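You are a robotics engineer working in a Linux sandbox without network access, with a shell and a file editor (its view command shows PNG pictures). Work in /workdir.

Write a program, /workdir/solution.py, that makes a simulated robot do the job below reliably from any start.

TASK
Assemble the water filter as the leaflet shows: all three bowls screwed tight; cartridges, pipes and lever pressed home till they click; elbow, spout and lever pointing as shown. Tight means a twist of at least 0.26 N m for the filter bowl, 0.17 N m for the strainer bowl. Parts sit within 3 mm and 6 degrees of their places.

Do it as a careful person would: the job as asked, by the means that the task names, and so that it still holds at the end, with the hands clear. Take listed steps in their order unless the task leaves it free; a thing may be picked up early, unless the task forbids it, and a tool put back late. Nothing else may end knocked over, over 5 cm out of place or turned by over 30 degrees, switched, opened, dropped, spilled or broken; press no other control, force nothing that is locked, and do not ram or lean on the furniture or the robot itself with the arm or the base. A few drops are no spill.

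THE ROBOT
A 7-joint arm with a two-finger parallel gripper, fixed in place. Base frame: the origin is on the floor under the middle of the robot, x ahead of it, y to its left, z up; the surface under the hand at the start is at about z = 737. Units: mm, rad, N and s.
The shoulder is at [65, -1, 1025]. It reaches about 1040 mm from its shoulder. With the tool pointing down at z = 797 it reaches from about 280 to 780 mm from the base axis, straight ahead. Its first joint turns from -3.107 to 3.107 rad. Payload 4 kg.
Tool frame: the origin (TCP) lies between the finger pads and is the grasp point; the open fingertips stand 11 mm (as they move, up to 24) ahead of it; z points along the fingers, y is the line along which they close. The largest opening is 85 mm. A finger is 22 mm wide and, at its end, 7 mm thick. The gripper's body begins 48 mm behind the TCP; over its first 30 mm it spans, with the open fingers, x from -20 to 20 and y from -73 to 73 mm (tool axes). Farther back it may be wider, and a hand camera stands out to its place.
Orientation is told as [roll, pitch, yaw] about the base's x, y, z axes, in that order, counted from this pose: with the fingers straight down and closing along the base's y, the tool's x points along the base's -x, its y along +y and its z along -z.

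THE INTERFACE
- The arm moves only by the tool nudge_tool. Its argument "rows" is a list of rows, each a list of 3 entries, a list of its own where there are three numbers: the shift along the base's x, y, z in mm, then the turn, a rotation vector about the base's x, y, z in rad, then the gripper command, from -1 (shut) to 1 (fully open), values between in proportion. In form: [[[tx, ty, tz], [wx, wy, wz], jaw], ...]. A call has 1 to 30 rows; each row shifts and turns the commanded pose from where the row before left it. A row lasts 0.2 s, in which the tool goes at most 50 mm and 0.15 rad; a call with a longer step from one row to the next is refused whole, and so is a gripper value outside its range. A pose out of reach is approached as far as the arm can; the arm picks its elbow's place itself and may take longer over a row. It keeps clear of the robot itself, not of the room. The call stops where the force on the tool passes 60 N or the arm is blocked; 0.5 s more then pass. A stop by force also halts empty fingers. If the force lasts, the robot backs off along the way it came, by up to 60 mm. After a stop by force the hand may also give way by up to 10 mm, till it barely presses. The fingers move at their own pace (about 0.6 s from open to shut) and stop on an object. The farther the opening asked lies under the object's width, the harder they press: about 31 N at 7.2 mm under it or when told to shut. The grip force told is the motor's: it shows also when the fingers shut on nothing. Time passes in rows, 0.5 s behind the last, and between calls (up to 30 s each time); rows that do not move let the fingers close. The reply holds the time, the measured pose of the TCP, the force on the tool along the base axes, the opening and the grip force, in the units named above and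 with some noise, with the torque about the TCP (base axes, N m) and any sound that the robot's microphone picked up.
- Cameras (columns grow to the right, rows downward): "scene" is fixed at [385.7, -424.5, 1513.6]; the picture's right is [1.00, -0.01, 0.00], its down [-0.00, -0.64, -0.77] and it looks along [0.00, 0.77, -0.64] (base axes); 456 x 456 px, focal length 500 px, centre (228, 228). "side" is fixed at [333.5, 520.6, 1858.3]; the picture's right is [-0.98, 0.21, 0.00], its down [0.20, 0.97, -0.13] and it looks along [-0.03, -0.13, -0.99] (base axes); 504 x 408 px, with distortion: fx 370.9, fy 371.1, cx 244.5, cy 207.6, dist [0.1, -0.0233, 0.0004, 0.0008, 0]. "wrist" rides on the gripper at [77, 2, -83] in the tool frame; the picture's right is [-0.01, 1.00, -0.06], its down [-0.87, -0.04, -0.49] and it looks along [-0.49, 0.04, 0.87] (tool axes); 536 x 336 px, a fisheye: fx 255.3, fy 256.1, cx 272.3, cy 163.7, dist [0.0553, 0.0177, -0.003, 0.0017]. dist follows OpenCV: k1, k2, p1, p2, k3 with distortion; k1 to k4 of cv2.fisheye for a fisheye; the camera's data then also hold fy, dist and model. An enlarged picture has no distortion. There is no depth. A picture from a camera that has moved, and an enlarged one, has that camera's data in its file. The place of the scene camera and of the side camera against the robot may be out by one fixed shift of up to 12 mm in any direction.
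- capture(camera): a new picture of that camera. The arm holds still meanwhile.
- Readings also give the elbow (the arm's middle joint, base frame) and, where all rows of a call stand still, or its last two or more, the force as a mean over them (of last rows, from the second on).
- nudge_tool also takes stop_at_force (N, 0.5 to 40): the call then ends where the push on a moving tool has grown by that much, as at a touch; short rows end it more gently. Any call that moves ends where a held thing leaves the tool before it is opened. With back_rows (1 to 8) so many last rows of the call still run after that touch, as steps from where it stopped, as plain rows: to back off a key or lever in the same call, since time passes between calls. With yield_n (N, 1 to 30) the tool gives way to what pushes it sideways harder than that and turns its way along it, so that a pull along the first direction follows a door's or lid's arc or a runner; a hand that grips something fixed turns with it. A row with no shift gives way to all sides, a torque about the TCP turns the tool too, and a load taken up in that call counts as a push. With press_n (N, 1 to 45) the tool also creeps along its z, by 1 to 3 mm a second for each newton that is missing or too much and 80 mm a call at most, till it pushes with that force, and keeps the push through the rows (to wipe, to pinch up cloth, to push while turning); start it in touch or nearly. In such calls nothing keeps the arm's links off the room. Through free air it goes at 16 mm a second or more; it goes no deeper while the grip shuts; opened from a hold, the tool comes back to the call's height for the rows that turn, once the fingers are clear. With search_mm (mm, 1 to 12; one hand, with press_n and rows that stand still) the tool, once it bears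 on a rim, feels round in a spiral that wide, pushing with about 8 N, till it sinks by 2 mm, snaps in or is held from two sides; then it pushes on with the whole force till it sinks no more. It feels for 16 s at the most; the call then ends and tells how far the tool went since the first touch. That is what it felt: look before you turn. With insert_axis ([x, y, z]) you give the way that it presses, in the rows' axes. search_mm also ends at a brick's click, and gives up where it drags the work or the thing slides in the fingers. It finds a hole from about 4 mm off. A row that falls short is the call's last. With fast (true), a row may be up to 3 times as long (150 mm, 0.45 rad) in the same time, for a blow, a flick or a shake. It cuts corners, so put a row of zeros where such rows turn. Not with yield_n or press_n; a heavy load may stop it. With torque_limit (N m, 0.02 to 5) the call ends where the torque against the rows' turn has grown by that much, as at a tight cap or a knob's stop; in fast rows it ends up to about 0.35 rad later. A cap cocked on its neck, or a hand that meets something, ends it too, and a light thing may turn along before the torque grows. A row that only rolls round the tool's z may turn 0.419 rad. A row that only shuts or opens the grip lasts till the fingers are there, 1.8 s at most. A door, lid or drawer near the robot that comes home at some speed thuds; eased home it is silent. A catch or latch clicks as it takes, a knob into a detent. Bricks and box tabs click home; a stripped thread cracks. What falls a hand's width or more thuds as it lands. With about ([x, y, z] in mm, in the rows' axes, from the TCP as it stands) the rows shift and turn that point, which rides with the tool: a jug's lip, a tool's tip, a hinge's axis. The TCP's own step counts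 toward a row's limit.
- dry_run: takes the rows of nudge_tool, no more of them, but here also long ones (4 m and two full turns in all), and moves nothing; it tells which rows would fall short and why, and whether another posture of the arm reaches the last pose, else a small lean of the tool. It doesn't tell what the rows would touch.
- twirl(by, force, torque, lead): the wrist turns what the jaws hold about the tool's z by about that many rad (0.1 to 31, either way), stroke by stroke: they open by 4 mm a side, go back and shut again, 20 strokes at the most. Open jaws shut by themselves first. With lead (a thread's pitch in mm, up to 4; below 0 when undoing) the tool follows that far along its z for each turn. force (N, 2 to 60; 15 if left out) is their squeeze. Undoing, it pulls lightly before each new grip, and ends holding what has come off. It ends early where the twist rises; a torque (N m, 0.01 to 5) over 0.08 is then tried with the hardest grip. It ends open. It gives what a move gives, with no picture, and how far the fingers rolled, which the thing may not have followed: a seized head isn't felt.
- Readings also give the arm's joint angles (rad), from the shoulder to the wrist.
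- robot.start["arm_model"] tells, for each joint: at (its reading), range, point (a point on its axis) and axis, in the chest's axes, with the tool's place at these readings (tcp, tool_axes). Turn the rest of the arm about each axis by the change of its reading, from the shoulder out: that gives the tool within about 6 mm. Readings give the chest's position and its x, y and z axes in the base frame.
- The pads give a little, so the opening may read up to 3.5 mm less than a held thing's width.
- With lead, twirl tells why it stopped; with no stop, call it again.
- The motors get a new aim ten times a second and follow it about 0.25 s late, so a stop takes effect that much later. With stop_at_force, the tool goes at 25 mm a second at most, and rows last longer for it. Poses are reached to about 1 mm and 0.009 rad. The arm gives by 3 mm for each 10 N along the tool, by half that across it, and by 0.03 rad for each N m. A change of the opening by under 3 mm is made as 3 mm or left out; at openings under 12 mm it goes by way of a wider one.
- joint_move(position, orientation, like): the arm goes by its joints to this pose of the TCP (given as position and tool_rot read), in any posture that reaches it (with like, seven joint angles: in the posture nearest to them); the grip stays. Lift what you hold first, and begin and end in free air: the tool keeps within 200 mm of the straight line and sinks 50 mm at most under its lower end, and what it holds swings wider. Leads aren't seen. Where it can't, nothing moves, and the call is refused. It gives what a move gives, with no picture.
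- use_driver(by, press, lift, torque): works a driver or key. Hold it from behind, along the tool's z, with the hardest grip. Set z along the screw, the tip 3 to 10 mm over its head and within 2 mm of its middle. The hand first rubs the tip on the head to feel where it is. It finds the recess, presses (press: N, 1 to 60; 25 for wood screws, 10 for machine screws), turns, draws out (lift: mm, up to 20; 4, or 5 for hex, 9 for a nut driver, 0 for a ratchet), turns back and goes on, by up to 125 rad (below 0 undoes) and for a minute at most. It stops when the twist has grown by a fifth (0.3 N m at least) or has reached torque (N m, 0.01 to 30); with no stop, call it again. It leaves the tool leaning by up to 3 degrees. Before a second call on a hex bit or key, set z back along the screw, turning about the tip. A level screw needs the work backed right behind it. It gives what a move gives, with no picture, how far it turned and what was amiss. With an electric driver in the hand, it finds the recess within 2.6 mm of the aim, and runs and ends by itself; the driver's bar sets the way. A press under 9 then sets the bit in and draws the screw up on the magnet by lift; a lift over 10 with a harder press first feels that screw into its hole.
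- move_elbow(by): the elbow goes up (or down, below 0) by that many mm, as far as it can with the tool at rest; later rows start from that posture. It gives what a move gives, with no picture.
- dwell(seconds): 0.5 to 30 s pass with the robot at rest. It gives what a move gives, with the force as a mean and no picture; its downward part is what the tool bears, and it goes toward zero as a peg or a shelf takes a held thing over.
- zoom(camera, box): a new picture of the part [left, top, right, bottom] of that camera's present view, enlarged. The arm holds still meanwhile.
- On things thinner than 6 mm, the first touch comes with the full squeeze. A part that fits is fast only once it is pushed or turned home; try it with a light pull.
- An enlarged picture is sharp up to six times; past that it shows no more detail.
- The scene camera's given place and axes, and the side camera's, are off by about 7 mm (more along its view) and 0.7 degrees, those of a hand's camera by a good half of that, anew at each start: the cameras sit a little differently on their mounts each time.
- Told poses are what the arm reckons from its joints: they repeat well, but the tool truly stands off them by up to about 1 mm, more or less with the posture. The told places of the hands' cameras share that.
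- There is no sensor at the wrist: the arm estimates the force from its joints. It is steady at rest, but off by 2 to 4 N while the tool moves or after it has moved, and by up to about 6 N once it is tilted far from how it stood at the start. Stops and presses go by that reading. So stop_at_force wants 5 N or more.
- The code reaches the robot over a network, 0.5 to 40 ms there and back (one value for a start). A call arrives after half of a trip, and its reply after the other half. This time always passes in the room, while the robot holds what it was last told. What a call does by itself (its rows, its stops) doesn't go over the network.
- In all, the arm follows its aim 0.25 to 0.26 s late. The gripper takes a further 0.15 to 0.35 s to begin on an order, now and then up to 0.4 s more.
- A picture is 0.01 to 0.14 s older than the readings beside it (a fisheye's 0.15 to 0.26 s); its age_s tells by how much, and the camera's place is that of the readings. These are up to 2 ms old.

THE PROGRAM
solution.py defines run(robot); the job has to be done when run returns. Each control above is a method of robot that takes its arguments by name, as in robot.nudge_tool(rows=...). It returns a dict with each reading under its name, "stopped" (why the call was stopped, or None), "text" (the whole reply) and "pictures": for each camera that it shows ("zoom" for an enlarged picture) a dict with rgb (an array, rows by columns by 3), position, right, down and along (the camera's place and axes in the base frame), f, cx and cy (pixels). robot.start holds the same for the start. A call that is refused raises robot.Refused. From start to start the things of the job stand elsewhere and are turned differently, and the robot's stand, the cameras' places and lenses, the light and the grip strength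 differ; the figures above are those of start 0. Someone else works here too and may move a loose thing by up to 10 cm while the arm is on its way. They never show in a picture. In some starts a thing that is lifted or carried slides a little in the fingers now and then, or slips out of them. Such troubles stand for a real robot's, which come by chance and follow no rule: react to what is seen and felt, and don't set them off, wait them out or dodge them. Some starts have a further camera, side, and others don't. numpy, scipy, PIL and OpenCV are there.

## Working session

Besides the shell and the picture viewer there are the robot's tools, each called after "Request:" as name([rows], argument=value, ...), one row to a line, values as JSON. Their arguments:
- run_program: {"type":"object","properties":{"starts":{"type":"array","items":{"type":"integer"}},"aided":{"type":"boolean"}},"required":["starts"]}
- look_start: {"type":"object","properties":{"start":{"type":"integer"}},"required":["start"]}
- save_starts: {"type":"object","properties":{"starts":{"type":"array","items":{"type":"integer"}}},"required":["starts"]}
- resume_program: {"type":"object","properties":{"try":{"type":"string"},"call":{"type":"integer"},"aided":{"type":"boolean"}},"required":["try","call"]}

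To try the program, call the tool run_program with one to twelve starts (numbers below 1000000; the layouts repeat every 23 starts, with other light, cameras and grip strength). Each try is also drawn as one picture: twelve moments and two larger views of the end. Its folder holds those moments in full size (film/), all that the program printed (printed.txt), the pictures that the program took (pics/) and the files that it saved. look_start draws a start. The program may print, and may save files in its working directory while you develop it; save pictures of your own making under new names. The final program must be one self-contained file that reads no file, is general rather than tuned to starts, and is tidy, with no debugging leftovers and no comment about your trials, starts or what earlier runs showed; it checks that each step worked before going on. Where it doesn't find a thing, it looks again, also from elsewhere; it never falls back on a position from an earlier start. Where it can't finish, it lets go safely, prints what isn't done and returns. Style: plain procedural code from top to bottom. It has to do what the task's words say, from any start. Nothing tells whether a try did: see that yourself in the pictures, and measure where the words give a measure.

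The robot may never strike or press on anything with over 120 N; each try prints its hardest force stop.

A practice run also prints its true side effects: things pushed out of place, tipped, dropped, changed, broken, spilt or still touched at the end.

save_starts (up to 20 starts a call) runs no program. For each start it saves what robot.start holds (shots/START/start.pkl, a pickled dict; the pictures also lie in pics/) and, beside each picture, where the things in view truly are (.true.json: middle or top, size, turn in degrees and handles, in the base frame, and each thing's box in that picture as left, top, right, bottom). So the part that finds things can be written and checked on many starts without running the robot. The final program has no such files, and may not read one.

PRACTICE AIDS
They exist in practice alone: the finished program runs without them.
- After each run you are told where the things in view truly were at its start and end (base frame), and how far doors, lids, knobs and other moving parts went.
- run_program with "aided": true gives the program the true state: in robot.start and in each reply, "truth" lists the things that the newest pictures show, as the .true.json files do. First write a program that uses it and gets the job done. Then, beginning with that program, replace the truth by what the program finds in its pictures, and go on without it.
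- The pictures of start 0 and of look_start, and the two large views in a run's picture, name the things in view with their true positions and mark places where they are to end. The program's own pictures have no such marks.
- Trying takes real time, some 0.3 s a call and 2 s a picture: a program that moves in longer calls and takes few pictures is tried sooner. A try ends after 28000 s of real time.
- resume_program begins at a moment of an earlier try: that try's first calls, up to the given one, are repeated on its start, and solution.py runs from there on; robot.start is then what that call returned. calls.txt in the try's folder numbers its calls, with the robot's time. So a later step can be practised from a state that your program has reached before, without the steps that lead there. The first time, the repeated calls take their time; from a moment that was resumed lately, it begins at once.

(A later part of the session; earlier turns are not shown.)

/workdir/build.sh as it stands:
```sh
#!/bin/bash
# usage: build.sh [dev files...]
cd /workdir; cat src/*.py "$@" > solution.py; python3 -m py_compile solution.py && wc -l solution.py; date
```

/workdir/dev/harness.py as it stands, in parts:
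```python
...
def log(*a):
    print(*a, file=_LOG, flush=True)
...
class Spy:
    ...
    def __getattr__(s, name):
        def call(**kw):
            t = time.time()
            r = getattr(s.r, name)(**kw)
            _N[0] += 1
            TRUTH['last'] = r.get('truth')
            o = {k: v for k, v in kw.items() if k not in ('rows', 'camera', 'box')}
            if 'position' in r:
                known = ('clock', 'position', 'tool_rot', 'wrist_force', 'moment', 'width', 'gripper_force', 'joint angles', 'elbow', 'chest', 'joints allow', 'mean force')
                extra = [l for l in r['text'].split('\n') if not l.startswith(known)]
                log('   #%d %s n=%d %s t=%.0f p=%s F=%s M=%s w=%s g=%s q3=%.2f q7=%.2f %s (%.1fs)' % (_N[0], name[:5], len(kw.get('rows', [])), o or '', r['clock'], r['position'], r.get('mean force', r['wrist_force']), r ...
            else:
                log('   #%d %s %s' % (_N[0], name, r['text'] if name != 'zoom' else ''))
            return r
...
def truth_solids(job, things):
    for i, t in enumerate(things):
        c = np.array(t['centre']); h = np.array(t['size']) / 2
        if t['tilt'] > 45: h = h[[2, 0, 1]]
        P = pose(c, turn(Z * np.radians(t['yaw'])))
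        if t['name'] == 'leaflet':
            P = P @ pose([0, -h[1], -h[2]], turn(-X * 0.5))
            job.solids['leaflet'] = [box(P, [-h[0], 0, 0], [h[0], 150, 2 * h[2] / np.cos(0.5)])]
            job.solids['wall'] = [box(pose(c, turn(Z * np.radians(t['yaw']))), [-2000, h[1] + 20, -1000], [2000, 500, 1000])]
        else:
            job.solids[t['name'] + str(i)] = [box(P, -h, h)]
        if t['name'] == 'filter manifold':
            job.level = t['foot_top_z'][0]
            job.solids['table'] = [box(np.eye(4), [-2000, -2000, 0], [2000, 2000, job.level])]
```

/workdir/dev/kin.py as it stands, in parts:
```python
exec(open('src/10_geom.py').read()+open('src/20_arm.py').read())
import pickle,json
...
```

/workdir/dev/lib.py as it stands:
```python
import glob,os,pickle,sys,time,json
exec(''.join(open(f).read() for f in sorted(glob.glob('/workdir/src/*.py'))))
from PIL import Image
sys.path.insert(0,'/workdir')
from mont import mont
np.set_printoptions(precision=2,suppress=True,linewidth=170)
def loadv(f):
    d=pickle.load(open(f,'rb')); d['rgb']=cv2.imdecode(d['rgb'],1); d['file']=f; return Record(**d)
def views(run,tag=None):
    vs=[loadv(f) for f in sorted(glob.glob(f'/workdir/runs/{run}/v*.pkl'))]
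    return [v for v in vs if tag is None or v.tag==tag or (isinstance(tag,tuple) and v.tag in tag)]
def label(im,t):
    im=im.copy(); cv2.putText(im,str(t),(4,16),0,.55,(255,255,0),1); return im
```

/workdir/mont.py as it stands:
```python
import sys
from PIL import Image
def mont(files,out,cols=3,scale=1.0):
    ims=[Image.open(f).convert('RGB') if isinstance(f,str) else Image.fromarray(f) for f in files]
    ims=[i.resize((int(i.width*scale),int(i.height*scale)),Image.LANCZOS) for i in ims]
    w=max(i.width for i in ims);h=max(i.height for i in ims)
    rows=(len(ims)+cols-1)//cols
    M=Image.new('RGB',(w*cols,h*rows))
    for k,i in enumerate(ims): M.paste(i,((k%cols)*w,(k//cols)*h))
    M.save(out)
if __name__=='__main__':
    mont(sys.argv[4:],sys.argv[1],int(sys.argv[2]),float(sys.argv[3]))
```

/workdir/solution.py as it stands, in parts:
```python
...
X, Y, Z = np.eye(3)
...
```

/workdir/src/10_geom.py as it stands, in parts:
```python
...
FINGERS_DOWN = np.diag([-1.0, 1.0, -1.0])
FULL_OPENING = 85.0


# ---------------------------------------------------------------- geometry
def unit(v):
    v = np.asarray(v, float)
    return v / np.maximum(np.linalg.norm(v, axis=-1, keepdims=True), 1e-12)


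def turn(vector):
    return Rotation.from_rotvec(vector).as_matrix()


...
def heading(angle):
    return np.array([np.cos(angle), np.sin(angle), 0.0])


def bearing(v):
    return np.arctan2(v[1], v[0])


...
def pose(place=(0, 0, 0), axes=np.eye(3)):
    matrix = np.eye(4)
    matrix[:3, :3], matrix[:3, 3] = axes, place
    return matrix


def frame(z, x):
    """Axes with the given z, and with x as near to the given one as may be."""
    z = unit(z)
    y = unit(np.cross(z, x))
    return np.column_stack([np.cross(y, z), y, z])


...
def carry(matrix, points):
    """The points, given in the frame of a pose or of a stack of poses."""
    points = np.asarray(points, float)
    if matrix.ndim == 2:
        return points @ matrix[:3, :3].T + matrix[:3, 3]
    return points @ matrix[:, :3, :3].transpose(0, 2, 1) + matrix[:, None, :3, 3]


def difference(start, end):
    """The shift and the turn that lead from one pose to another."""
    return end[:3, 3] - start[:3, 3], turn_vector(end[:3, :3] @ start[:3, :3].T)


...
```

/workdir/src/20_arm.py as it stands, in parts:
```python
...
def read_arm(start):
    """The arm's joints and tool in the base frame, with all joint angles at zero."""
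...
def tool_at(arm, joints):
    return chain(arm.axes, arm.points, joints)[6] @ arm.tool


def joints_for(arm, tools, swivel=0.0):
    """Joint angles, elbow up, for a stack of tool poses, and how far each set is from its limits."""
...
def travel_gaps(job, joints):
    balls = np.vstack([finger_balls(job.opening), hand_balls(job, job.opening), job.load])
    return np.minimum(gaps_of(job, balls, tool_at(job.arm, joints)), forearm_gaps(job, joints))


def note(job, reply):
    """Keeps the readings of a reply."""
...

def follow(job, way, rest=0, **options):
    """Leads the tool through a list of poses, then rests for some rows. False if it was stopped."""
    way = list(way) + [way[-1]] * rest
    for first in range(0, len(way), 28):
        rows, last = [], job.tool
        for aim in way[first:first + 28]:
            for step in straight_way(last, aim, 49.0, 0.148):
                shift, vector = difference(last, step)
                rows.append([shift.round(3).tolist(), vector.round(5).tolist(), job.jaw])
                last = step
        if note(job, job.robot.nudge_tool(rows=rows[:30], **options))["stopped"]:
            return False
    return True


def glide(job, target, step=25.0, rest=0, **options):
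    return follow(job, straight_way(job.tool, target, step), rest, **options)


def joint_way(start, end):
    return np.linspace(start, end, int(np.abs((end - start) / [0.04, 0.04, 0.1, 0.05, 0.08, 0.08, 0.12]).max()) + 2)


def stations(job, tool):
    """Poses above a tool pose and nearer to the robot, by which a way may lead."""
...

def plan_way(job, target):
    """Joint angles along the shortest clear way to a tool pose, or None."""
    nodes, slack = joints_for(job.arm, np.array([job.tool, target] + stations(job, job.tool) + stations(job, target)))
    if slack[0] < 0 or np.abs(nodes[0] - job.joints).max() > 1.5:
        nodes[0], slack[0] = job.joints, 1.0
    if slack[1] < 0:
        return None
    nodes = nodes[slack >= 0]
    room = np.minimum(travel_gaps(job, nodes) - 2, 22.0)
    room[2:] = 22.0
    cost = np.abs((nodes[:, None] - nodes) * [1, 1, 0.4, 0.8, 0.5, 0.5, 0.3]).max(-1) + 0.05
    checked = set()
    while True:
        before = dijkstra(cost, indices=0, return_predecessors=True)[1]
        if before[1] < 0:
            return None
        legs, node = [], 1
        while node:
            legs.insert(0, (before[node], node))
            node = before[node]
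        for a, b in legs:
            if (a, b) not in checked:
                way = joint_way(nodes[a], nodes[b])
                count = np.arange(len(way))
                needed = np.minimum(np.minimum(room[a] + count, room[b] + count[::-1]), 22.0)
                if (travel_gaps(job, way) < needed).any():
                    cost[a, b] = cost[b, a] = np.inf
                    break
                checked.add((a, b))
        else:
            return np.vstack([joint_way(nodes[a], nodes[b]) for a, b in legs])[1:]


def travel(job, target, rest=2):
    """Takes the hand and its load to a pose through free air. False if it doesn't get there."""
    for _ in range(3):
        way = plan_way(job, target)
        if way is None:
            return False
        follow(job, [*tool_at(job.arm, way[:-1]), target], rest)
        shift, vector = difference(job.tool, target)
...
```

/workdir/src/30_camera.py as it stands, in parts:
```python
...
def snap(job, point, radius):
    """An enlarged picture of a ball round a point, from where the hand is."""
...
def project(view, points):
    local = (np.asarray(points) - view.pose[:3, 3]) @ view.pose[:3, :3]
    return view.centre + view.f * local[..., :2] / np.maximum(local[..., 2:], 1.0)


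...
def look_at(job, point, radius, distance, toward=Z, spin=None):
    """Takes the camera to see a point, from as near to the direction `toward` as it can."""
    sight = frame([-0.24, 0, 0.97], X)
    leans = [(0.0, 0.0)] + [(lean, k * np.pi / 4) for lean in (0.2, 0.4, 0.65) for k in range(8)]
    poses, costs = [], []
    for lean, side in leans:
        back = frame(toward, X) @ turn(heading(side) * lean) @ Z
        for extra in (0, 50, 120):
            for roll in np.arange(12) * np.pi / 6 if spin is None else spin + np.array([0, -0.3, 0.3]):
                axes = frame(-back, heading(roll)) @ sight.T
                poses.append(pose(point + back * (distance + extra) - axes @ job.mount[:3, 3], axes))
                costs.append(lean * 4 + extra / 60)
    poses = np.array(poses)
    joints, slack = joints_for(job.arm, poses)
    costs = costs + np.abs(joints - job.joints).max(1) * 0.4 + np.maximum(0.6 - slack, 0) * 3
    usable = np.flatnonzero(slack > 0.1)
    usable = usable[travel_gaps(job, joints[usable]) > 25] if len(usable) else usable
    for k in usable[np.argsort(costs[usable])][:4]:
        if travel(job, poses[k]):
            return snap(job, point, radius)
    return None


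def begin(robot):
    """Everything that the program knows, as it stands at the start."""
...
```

View /workdir/tmp/a.png

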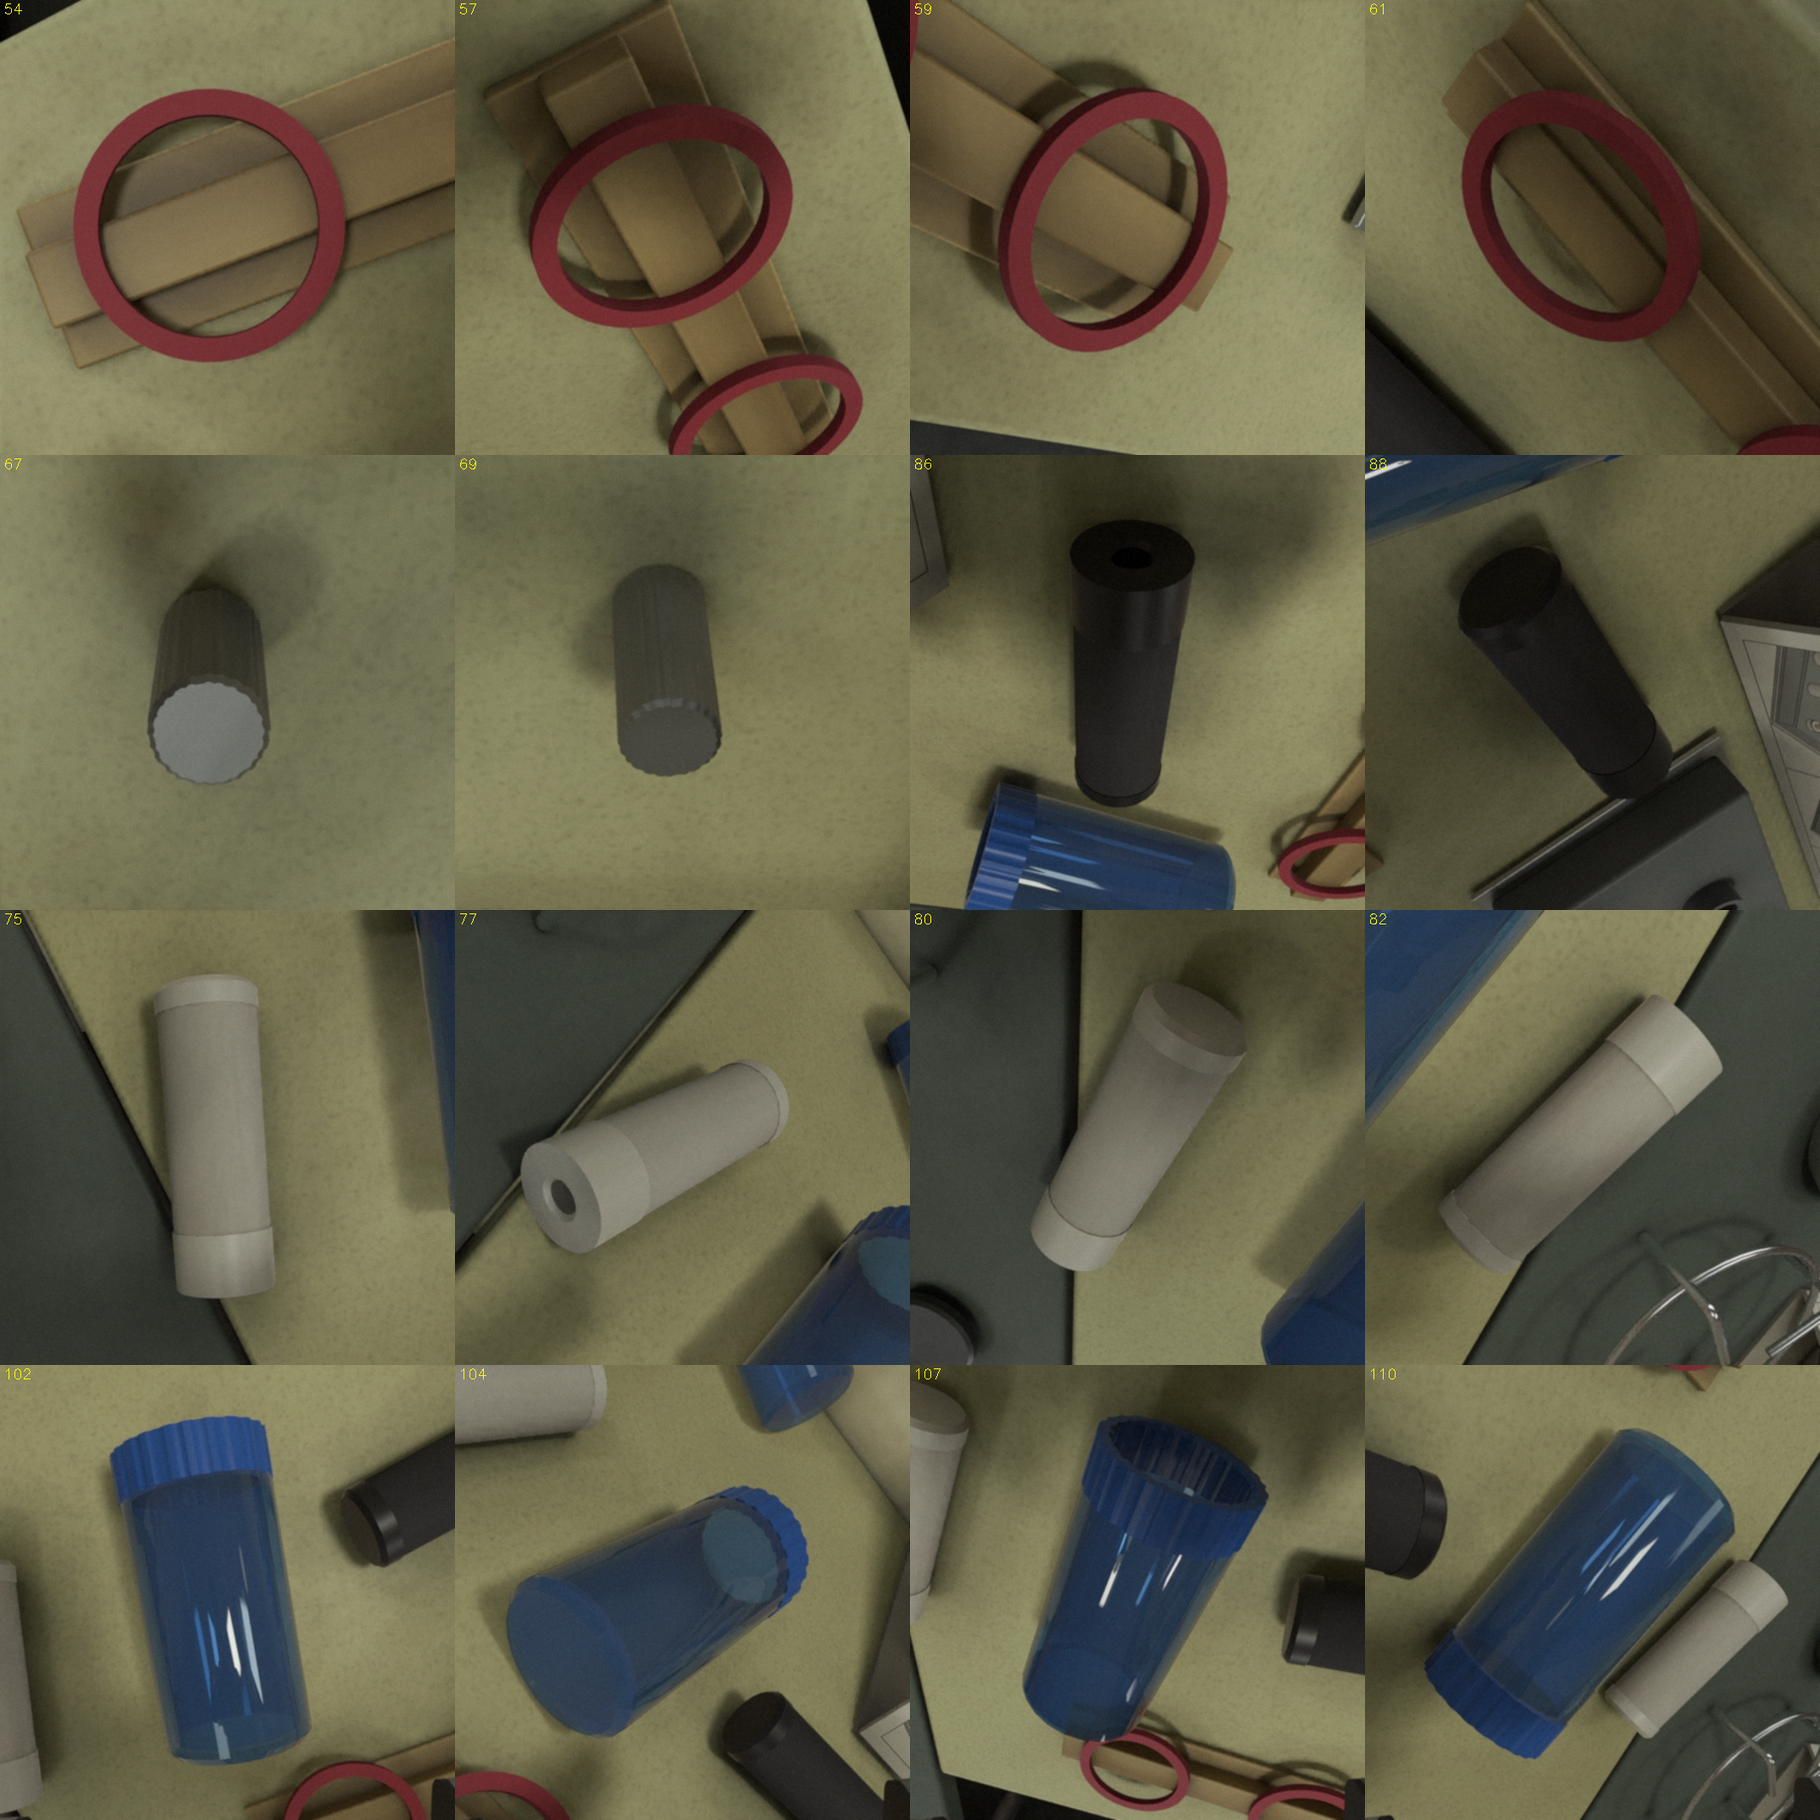

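View /workdir/tmp/b.png

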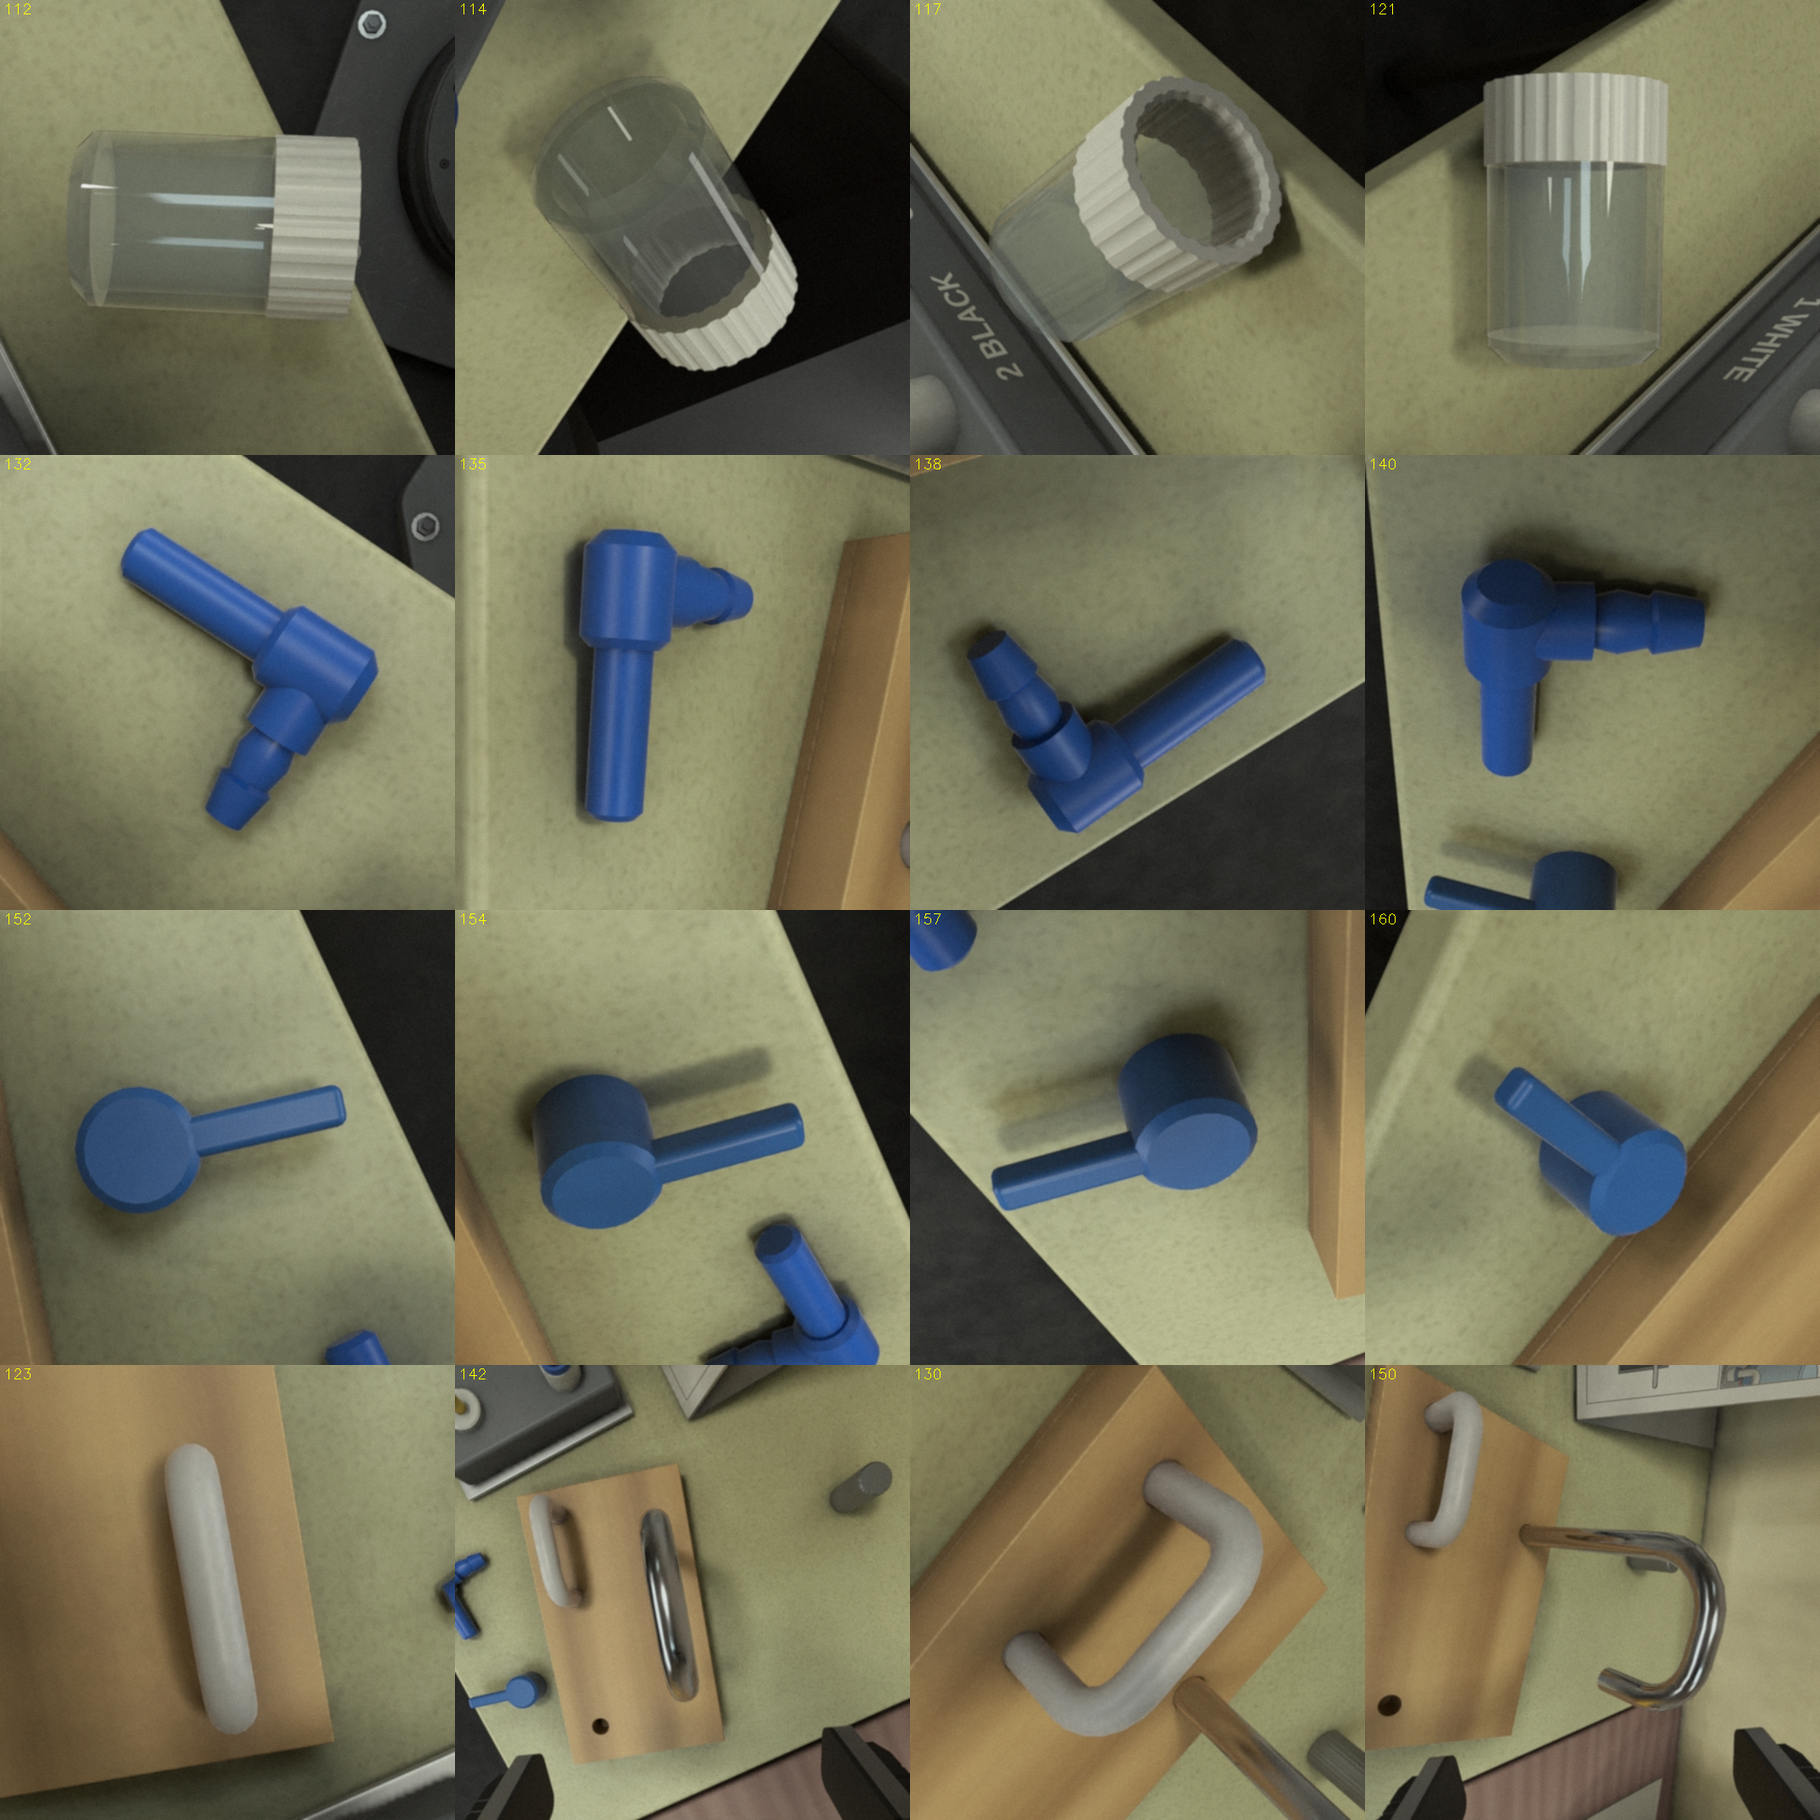

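```bash
cd /workdir
python3 - <<'EOF'
exec(open('dev/lib.py').read())
vs=views('007_start7','manifold')
mont([label(v.rgb,v.n) for v in (vs[4],vs[6],vs[7],vs[17],vs[18],vs[19])],'tmp/a.png',3,1)
print([(v.n,v.f) for v in vs[:4]])
EOF
```

```text
[(3, 429.3), (4, 1168.2), (5, 1146.4), (6, 1073.3)]
```

View /workdir/tmp/a.png

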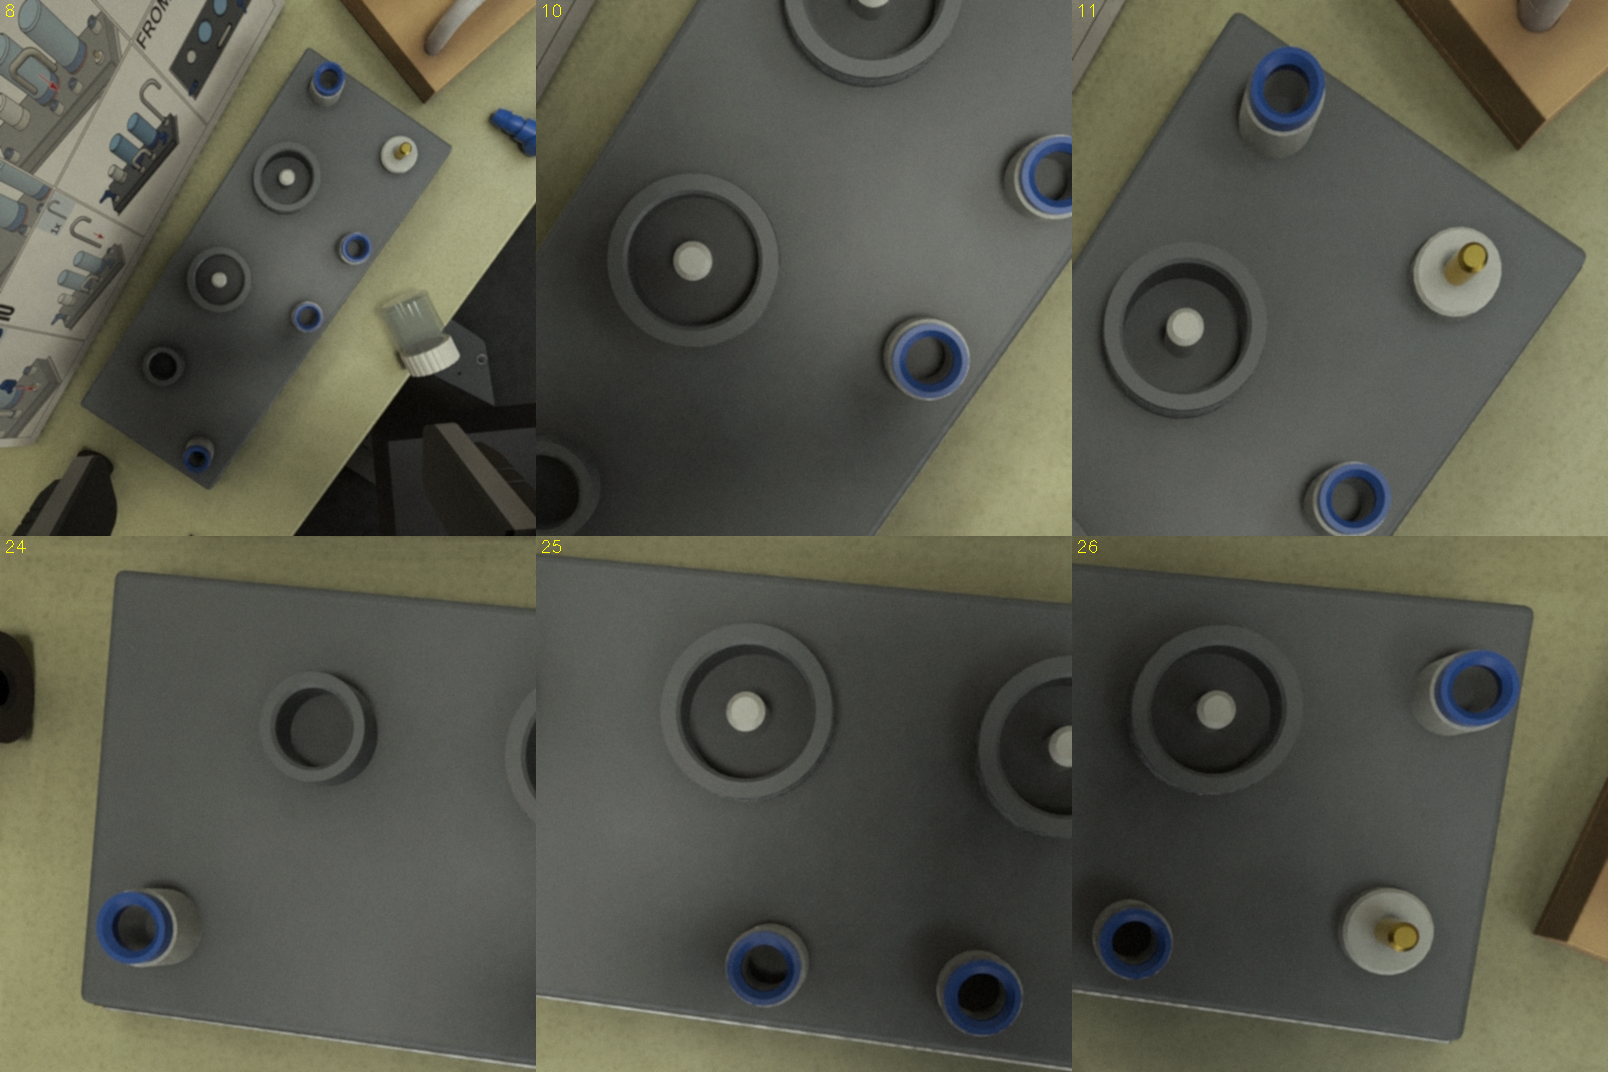

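```bash
cd /workdir; cat > src/40_edges.py <<'EOF'
# ---------------------------------------------------------------- edges and outlines

TINTS = np.array([[1 / 3, 1 / 3, 1 / 3], [1.0, -1.0, 0.0], [0.5, 0.5, -1.0]], np.float32)


def tints(view):
    """The picture as brightness, red against green, and yellow against blue."""
    if not hasattr(view, "tints"):
        view.tints = cv2.GaussianBlur(view.rgb.astype(np.float32), (0, 0), 1.0) @ TINTS.T
    return view.tints


def sample(image, pixels):
    pixels = np.asarray(pixels, np.float32)
    flat = pixels.reshape(len(pixels), -1, 2)
    values = cv2.remap(image, flat[..., 0], flat[..., 1], cv2.INTER_LINEAR, borderMode=cv2.BORDER_REPLICATE)
    return values.reshape(pixels.shape[:-1] + image.shape[2:])


def in_picture(view, pixels, margin=4):
    return ((pixels > margin) & (pixels < np.array(view.rgb.shape[1::-1]) - 1 - margin)).all(-1)


def pixel_size(view, points):
    """The mm that one pixel covers at these points."""
    return np.maximum((points - view.pose[:3, 3]) @ view.pose[:3, 2], 1.0) / view.f


def nearest_edges(view, pixels, normals, reach, contrast=None):
    """For each pixel, how far along its normal the clearest edge within `reach` pixels lies, and its strength.

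    With `contrast`, only a fall of that mix of the tints along the normal counts as an edge.
    """
    steps = np.arange(-np.ceil(reach) - 2, np.ceil(reach) + 2.1, 0.5)
    line = pixels[:, None] + normals[:, None] * steps[:, None]
    along = normals[:, None, ::-1] * [1.5, -1.5]
    profile = sum(sample(tints(view), line + k * along) for k in (-1, 0, 1)) / 3
    slope = (profile[:, 2:] - profile[:, :-2]) / (profile[..., :1].mean(1, keepdims=True) + 25)
    strength = np.linalg.norm(slope, axis=-1) if contrast is None else np.maximum(-slope @ contrast, 0)
    before, middle, after = strength[:, :-2], strength[:, 1:-1], strength[:, 2:]
    merit = (middle >= before) * (middle > after) * np.sqrt(middle) * np.exp(-0.5 * (steps[2:-2] / reach) ** 2)
    rows, best = np.arange(len(pixels)), merit.argmax(1)
    before, middle, after = before[rows, best], middle[rows, best], after[rows, best]
    offset = steps[2:-2][best] + 0.25 * np.clip((after - before) / np.maximum(2 * middle - before - after, 1e-9), -1, 1)
    return offset, middle * (merit[rows, best] > 0)


def ring_points(radius, height, count=48):
    angles = np.arange(count) * 2 * np.pi / count
    return np.column_stack([radius * np.cos(angles), radius * np.sin(angles), np.full(count, height)])


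def loop_normals(pixels):
    """Outward normals of a closed convex loop of pixels."""
    normals = unit((np.roll(pixels, -1, 0) - np.roll(pixels, 1, 0))[:, ::-1] * [1, -1])
    return normals * np.sign((normals * (pixels - pixels.mean(0))).sum())


EOF
cat > dev/manmodel.py <<'EOF'
exec(open('dev/lib.py').read())
def ortho(v,P,z,lo,hi,res):
    g=np.stack(np.meshgrid(np.arange(lo[0],hi[0],res),np.arange(hi[1],lo[1],-res)),-1)
    pts=carry(P,np.concatenate([g,np.full(g.shape[:2]+(1,),z)],-1))
    return sample(v.rgb,project(v,pts))
def grid(im,lo,hi,res,step):
    im=((im/255.)**.7*255).astype('u1')
    for x in np.arange(np.ceil(lo[0]/step)*step,hi[0],step):
        for y in np.arange(np.ceil(lo[1]/step)*step,hi[1],step):
            cv2.circle(im,(int(round((x-lo[0])/res)),int(round((hi[1]-y)/res))),1,(255,255,0),-1)
        cv2.putText(im,'%d'%x,(int((x-lo[0])/res)-8,10),0,.33,(255,255,255))
    for y in np.arange(np.ceil(lo[1]/step)*step,hi[1],step): cv2.putText(im,'%d'%y,(0,int((hi[1]-y)/res)+3),0,.33,(255,255,255))
    return im
if __name__=='__main__':
    vs=views('007_start7','manifold')
    t=[t for t in vs[0].truth if t['name']=='filter manifold'][0]
    s=t['size'][0]/320
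    P=pose([*t['centre'][:2],t['foot_top_z'][0]],turn(Z*np.radians(t['yaw']))*s)
    lo,hi=(-170,-75),(170,75)
    Image.fromarray(np.vstack([grid(ortho(vs[4],P,z,lo,hi,.33),lo,hi,.33,20) for z in (53,)])).save('tmp/a.png')
EOF
python3 dev/manmodel.py
```

```text
(no output)
```

View /workdir/tmp/a.png

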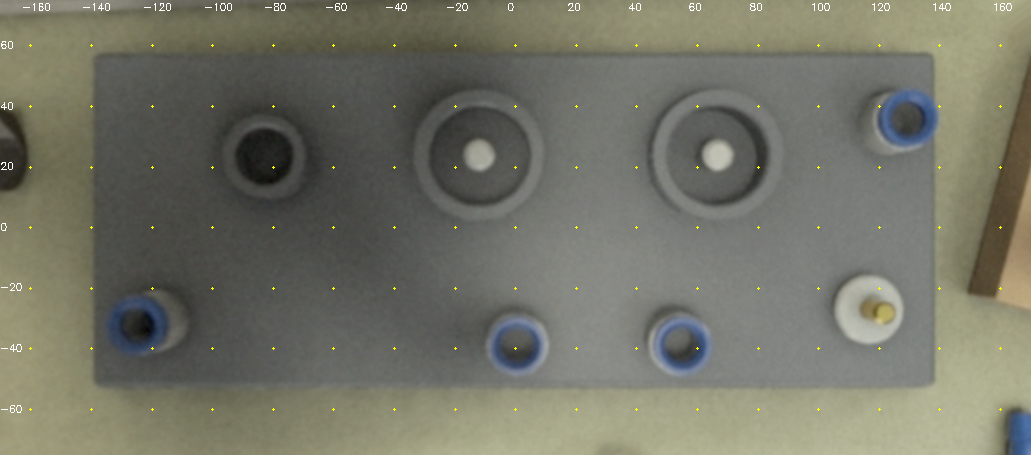

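```bash
cd /workdir; cat > dev/manfit.py <<'EOF'
exec(open('dev/lib.py').read())
def blobs(v):
    t=tints(v); b=-t[...,2]/(t[...,0]+12)
    m=cv2.morphologyEx((b>0.3).astype('u1'),cv2.MORPH_CLOSE,np.ones((3,3)))
    return [np.array(cv2.fitEllipse(cv2.convexHull(c))[0]) for c in cv2.findContours(m,cv2.RETR_EXTERNAL,cv2.CHAIN_APPROX_NONE)[0] if len(cv2.convexHull(c))>8]
BLUE=np.array([0,0,-1.]);LIGHT=np.array([1.,0,0])
C0=[(-125,-35,53,9.5,BLUE),(1,-41,53,9.5,BLUE),(56,-41,53,9.5,BLUE),(131,33,53,9.5,BLUE),(-11,22,47,5,LIGHT),(70,22,47,5,LIGHT),(126,-32,36,12,LIGHT),(-11,22,47,17.3,-LIGHT),(70,22,47,17.3,-LIGHT),(-85,22,44,9.8,-LIGHT),(-11,22,47,22,LIGHT),(70,22,47,22,LIGHT),(-85,22,44,14,LIGHT),(126,-32,48,3.5,np.array([-.5,0,1]))]
for run in ('007_start7','007_start0'):
    vs=views(run,'manifold')
    t=[t for t in vs[0].truth if t['name']=='filter manifold'][0]
    s=t['size'][0]/320
    P=pose([*t['centre'][:2],t['foot_top_z'][0]],turn(Z*np.radians(t['yaw']))*s)
    C=np.array([c[:4] for c in C0],float)
    obs=[]
    for v in vs[::4]:
        B=np.array(blobs(v))
        for k in range(4):
            q=project(v,carry(P,C[k,:3])); d=np.linalg.norm(B-q,axis=1)
            if d.min()<20: obs.append((v,k,B[d.argmin()]))
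    def setc(x):
        for v in vs: v.pose=v.told@pose(x[:3],turn(x[3:6]/300))
    def res(x):
        setc(x); return np.concatenate([project(v,carry(P,x[6:].reshape(4,3)[k]))-q for v,k,q in obs]+[x[:6]/10])
    r=least_squares(res,np.r_[np.zeros(6),C[:4,:3].ravel()],loss='cauchy'); print(r.x[:6],np.std(r.fun))
    new=r.x[6:].reshape(4,3); C[4:,:3]+=(new-C[:4,:3]).mean(0); C[:4,:3]=new
    x=np.r_[r.x[:6],C.ravel()]
    U=ring_points(1,0,32)
    for reach in (2.5,2,1.5,1,.7,.7):
        setc(x); C=x[6:].reshape(-1,4); obs=[]
        for v in vs:
            if v.f<700: continue
            o=[]
            for k,c in enumerate(C):
                p=carry(P,c[:3]+U*c[3]); q=project(v,p); n=loop_normals(q); ps=pixel_size(v,p).mean()
                off,st=nearest_edges(v,q,n,reach/ps,C0[k][4]); ok=in_picture(v,q,8)&(st>0.02)
                up=project(v,p+Z)-q; f=(up*n).sum(1)*ps
                if k in (7,8,9): ok&=f>-0.1
                elif k<4 or k in(6,13): ok&=f>-0.05
                if ok.any(): o.append((np.full(ok.sum(),k),U[ok],n[ok]*ps,(q+n*off[:,None])[ok]))
            if o: obs.append((v,*[np.concatenate(a) for a in zip(*o)]))
        def res(x):
            setc(x); C=x[6:].reshape(-1,4)
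            return np.concatenate([((project(v,carry(P,C[k,:3]+u*C[k,3:]))-q)*n).sum(1) for v,k,u,n,q in obs]+[x[:6]/100])
        r=least_squares(res,x,loss='cauchy',f_scale=reach/3); x=r.x
    print(run,x[:6],np.median(np.abs(r.fun))); C=x[6:].reshape(-1,4); print(C)
    pickle.dump((x[:6],P,C),open(f'tmp/cal_{run}.pkl','wb'))
EOF
python3 dev/manfit.py
```

```text
[ 3.2   0.69  0.82 -0.69 -0.13 -0.37] 0.2343076769233747
007_start7 [ 3.42  0.47 11.4   0.32  0.24 -1.15] 0.07632943236818743
[[-120.91  -34.65   52.3     8.92]
 [   0.9   -40.64   52.4     8.93]
 [  53.69  -40.39   52.23    8.97]
 [ 125.96   32.65   52.08    9.02]
 [ -11.72   20.61   48.03    4.76]
 [  65.63   21.01   47.95    4.77]
 [ 118.76  -29.72   37.87   11.35]
 [ -11.64   20.63   47.6    16.14]
 [  65.59   21.02   47.41   16.13]
 [ -82.47   20.27   43.8     9.67]
 [ -11.7    20.65   48.35   20.94]
 [  65.62   21.02   48.41   20.98]
 [ -82.4    20.27   44.77   13.41]
 [ 118.76  -29.69   49.91    3.7 ]]
[-1.77  4.72  1.11 -0.67 -0.36  1.91] 0.5771349251787125
007_start0 [-2.29  2.03  8.91 -1.05 -0.06  1.34] 0.06013435260502724
[[-124.62  -34.01   52.35    9.32]
 [   1.37  -41.47   52.52    9.27]
 [  56.02  -41.8    52.63    9.27]
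 [ 131.7    32.99   52.54    9.29]
 [ -10.98   22.04   48.09    4.88]
 [  69.07   21.59   48.23    4.89]
 [ 123.4   -31.4    38.06   11.69]
 [ -11.05   22.25   46.04   17.86]
 [  69.07   21.58   47.69   16.73]
 [ -84.24   22.45   43.6    10.09]
 [ -10.98   22.03   48.61   21.67]
 [  69.08   21.57   48.72   21.68]
 [ -84.23   22.45   44.62   13.88]
 [ 123.38  -31.42   50.6     3.86]]
```

```bash
cd /workdir; python3 - <<'EOF'
exec(open('dev/lib.py').read())
for run in ('007_start7','007_start0'):
    for v in views(run,'manifold')[::4]: print(v.n,v.told[:3,3],v.tool[:3,2])
st=pickle.load(open('shots/7/start.pkl','rb')); arm=read_arm(st)
for r,z,t in ((250,950,.5),(300,950,.4),(350,1000,.3),(450,800,.8),(450,800,1.1)):
    T=pose([r*.7,r*.7,z],frame(-Z*np.cos(t)+heading(.8)*np.sin(t),heading(.8))); print(r,z,t,*joints_for(arm,T[None]))
EOF
```

```text
3 [ 314.   315.3 1104.8] [ 0.1  -0.22 -0.97]
8 [ 314.3  314.7 1105.2] [ 0.24  0.   -0.97]
13 [ 313.6  315.3 1105.2] [-0.    0.24 -0.97]
18 [ 314.9  314.3 1105.6] [-0.22  0.11 -0.97]
23 [ 325.1  291.1 1104. ] [ 0.08  0.28 -0.96]
28 [ 163.9  431.4 1045.3] [ 0.37 -0.15 -0.92]
34 [ 430.   165.2 1046.1] [-0.15  0.37 -0.92]
3 [ 311.2  361.1 1093.9] [ 0.12 -0.21 -0.97]
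8 [ 311.5  361.2 1094.5] [ 0.24  0.01 -0.97]
13 [ 311.3  360.6 1093.9] [ 0.05  0.23 -0.97]
18 [ 311.5  361.1 1095. ] [-0.23  0.09 -0.97]
23 [ 333.8  327.5 1091.9] [ 0.03  0.31 -0.95]
28 [ 152.8  465.8 1033.8] [ 0.29 -0.21 -0.93]
34 [ 437.5  219.9 1034.5] [-0.45  0.6  -0.66]
250 950 0.5 [[ 1.38 -0.47  0.    2.64  0.49  0.59 -0.94]] [-0.11]
300 950 0.4 [[ 1.07 -0.25  0.    2.5   0.21  0.52 -0.44]] [0.03]
350 1000 0.3 [[ 0.97 -0.15  0.    2.2   0.07  0.8  -0.21]] [0.33]
450 800 0.8 [[0.99 0.85 0.   2.72 3.   1.23 3.06]] [-0.19]
450 800 1.1 [[1.07 1.46 0.   2.82 2.85 2.2  2.84]] [-0.29]
```

```bash
cd /workdir; python3 - <<'EOF'
s=open('src/20_arm.py').read()
a=s.index('def plan_way');
s=s[:a]+'''def plan_way(job, target):
    """The joint angles at the corners of the shortest clear way to a tool pose, or None."""
    nodes, slack = joints_for(job.arm, np.array([job.tool, target] + stations(job, job.tool) + stations(job, target)))
    nodes[0], slack[0] = job.joints, 1.0
    if slack[1] < 0:
        return None
    nodes = nodes[(slack >= 0.08) | (np.arange(len(nodes)) < 2)]
    room = np.minimum(travel_gaps(job, nodes) - 3, ROOM)
    room[2:] = ROOM
    cost = np.abs((nodes[:, None] - nodes) * [1, 1, 0.4, 0.8, 0.5, 0.5, 0.3]).max(-1) + 0.05
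    clear = set()
    while True:
        before = dijkstra(cost, indices=0, return_predecessors=True)[1]
        if before[1] < 0:
            return None
        legs, node = [], 1
        while node:
            legs.insert(0, (before[node], node))
            node = before[node]
        if clear.issuperset(legs):
            return nodes[[end for _, end in legs]]
        a, b = next(leg for leg in legs if leg not in clear)
        way = joint_way(nodes[a], nodes[b])
        count = np.arange(len(way))
        if (travel_gaps(job, way) < np.minimum(np.minimum(room[a] + count, room[b] + count[::-1]), ROOM)).any():
            cost[a, b] = cost[b, a] = np.inf
        else:
            clear.add((a, b))


def travel(job, target):
    """Takes the hand and its load to a pose through free air. False if it doesn't get there."""
    way = plan_way(job, target)
    if way is None:
        return False
    for joints, tool in zip(way, tool_at(job.arm, way)):
        angles = Rotation.from_matrix(tool[:3, :3] @ FINGERS_DOWN).as_euler("xyz")
        try:
            note(job, job.robot.joint_move(position=tool[:3, 3].tolist(), orientation=angles.tolist(),
                                           like=joints.tolist()))
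        except job.robot.Refused:
            follow(job, tool_at(job.arm, joint_way(job.joints, joints))[1:])
        shift, vector = difference(job.tool, tool)
        if job.reply["stopped"] or np.linalg.norm(shift) > 12 or np.linalg.norm(vector) > 0.06:
            return False
    return True


def rest(job, seconds=0.5):
    note(job, job.robot.dwell(seconds=seconds))


'''
s=s.replace("def follow(job, way, rest=0,","def follow(job, way, still=0,").replace("[way[-1]] * rest","[way[-1]] * still").replace("step=25.0, rest=0","step=25.0, still=0").replace("step), rest, **","step), still, **")
open('src/20_arm.py','w').write(s)
s=open('src/10_geom.py').read()
s=s.replace("FULL_OPENING = 85.0\n","FULL_OPENING = 85.0\nROOM = 22.0  # the gap that the hand keeps on its way\n")
open('src/10_geom.py','w').write(s)
s=open('src/30_camera.py').read()
s=s.replace("            return snap(job, point, radius)","            rest(job)\n            return snap(job, point, radius)")
open('src/30_camera.py','w').write(s)
s=open('dev/harness.py').read()
s=s.replace("            r = getattr(s.r, name)(**kw)\n","""            try:
                r = getattr(s.r, name)(**kw)
            except s.Refused as e:
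                log('   REFUSED', name, e); raise
""").replace("            if 'position' in r:","""            if name == 'joint_move': o = 'dq=%.2f dp=%s' % (np.abs(np.array(kw['like']) - r['joint angles']).max(), (np.array(r['position']) - kw['position']).round(1))
            if 'position' in r:""")
open('dev/harness.py','w').write(s)
EOF
cat > dev/collect2.py <<'EOF'
def run(robot):
    job = begin(Spy(robot))
    things = robot.start['truth']
    T = {t['name']: t for t in things}
    m = np.array(T['filter manifold']['centre'])
    u = heading(np.radians(T['filter manifold']['yaw'])); u *= np.sign(np.cross(Z, u) @ m); w = np.cross(Z, u)
    if 'leaflet' not in T:
        things = things + [dict(name='leaflet', centre=m + w * 185 + Z * 105, size=[460, 190, 270], yaw=np.degrees(bearing(u)), tilt=0)]
    truth_solids(job, things)
    az = bearing(m)
    job.tag = 'manifold'
    look_at(job, m, 250, 380, Z, az)
    for k, toward, spin, d in ((1, Z, az - 1.6, 200), (0, Z, az, 220), (-1, Z, az + 1.6, 200), (0, Z - 0.9 * u, None, 270), (0, Z + 0.9 * u, None, 270)):
        v = look_at(job, m + k * u * 80 + 20 * Z, 95 if k else 150, d, unit(toward), spin)
        if v is None: log('no view')
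    job.tag = 'leaflet'
    look_at(job, m + w * 160 + Z * 100, 300, 450, unit(Z - 0.6 * w))
    job.tag = 'survey'
    g = m * [1, 1, 0] + Z * job.level
    for a, b in ((-340, 160), (-340, -70), (0, -130), (340, -70), (340, 160)):
        look_at(job, g + a * u + b * w, 205, 400)
    for t in sorted(things, key=lambda t: bearing(t['centre'])):
        if t['name'] in ('filter manifold', 'leaflet', 'burner cap', 'yellow tray', 'glass knob', 'seal rest', 'pipe rack'): continue
        job.tag = t['name']
        c = np.array(t['centre'])
        for toward in (Z, Z + 0.7 * heading(bearing(c) + 2.2)):
            v = look_at(job, c, max(t['size']) * 0.6 + 25, 220, unit(toward))
            log(t['name'], v and v.n)
EOF
./build.sh dev/harness.py dev/collect2.py
```

```text
542 solution.py
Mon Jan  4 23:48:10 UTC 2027
```

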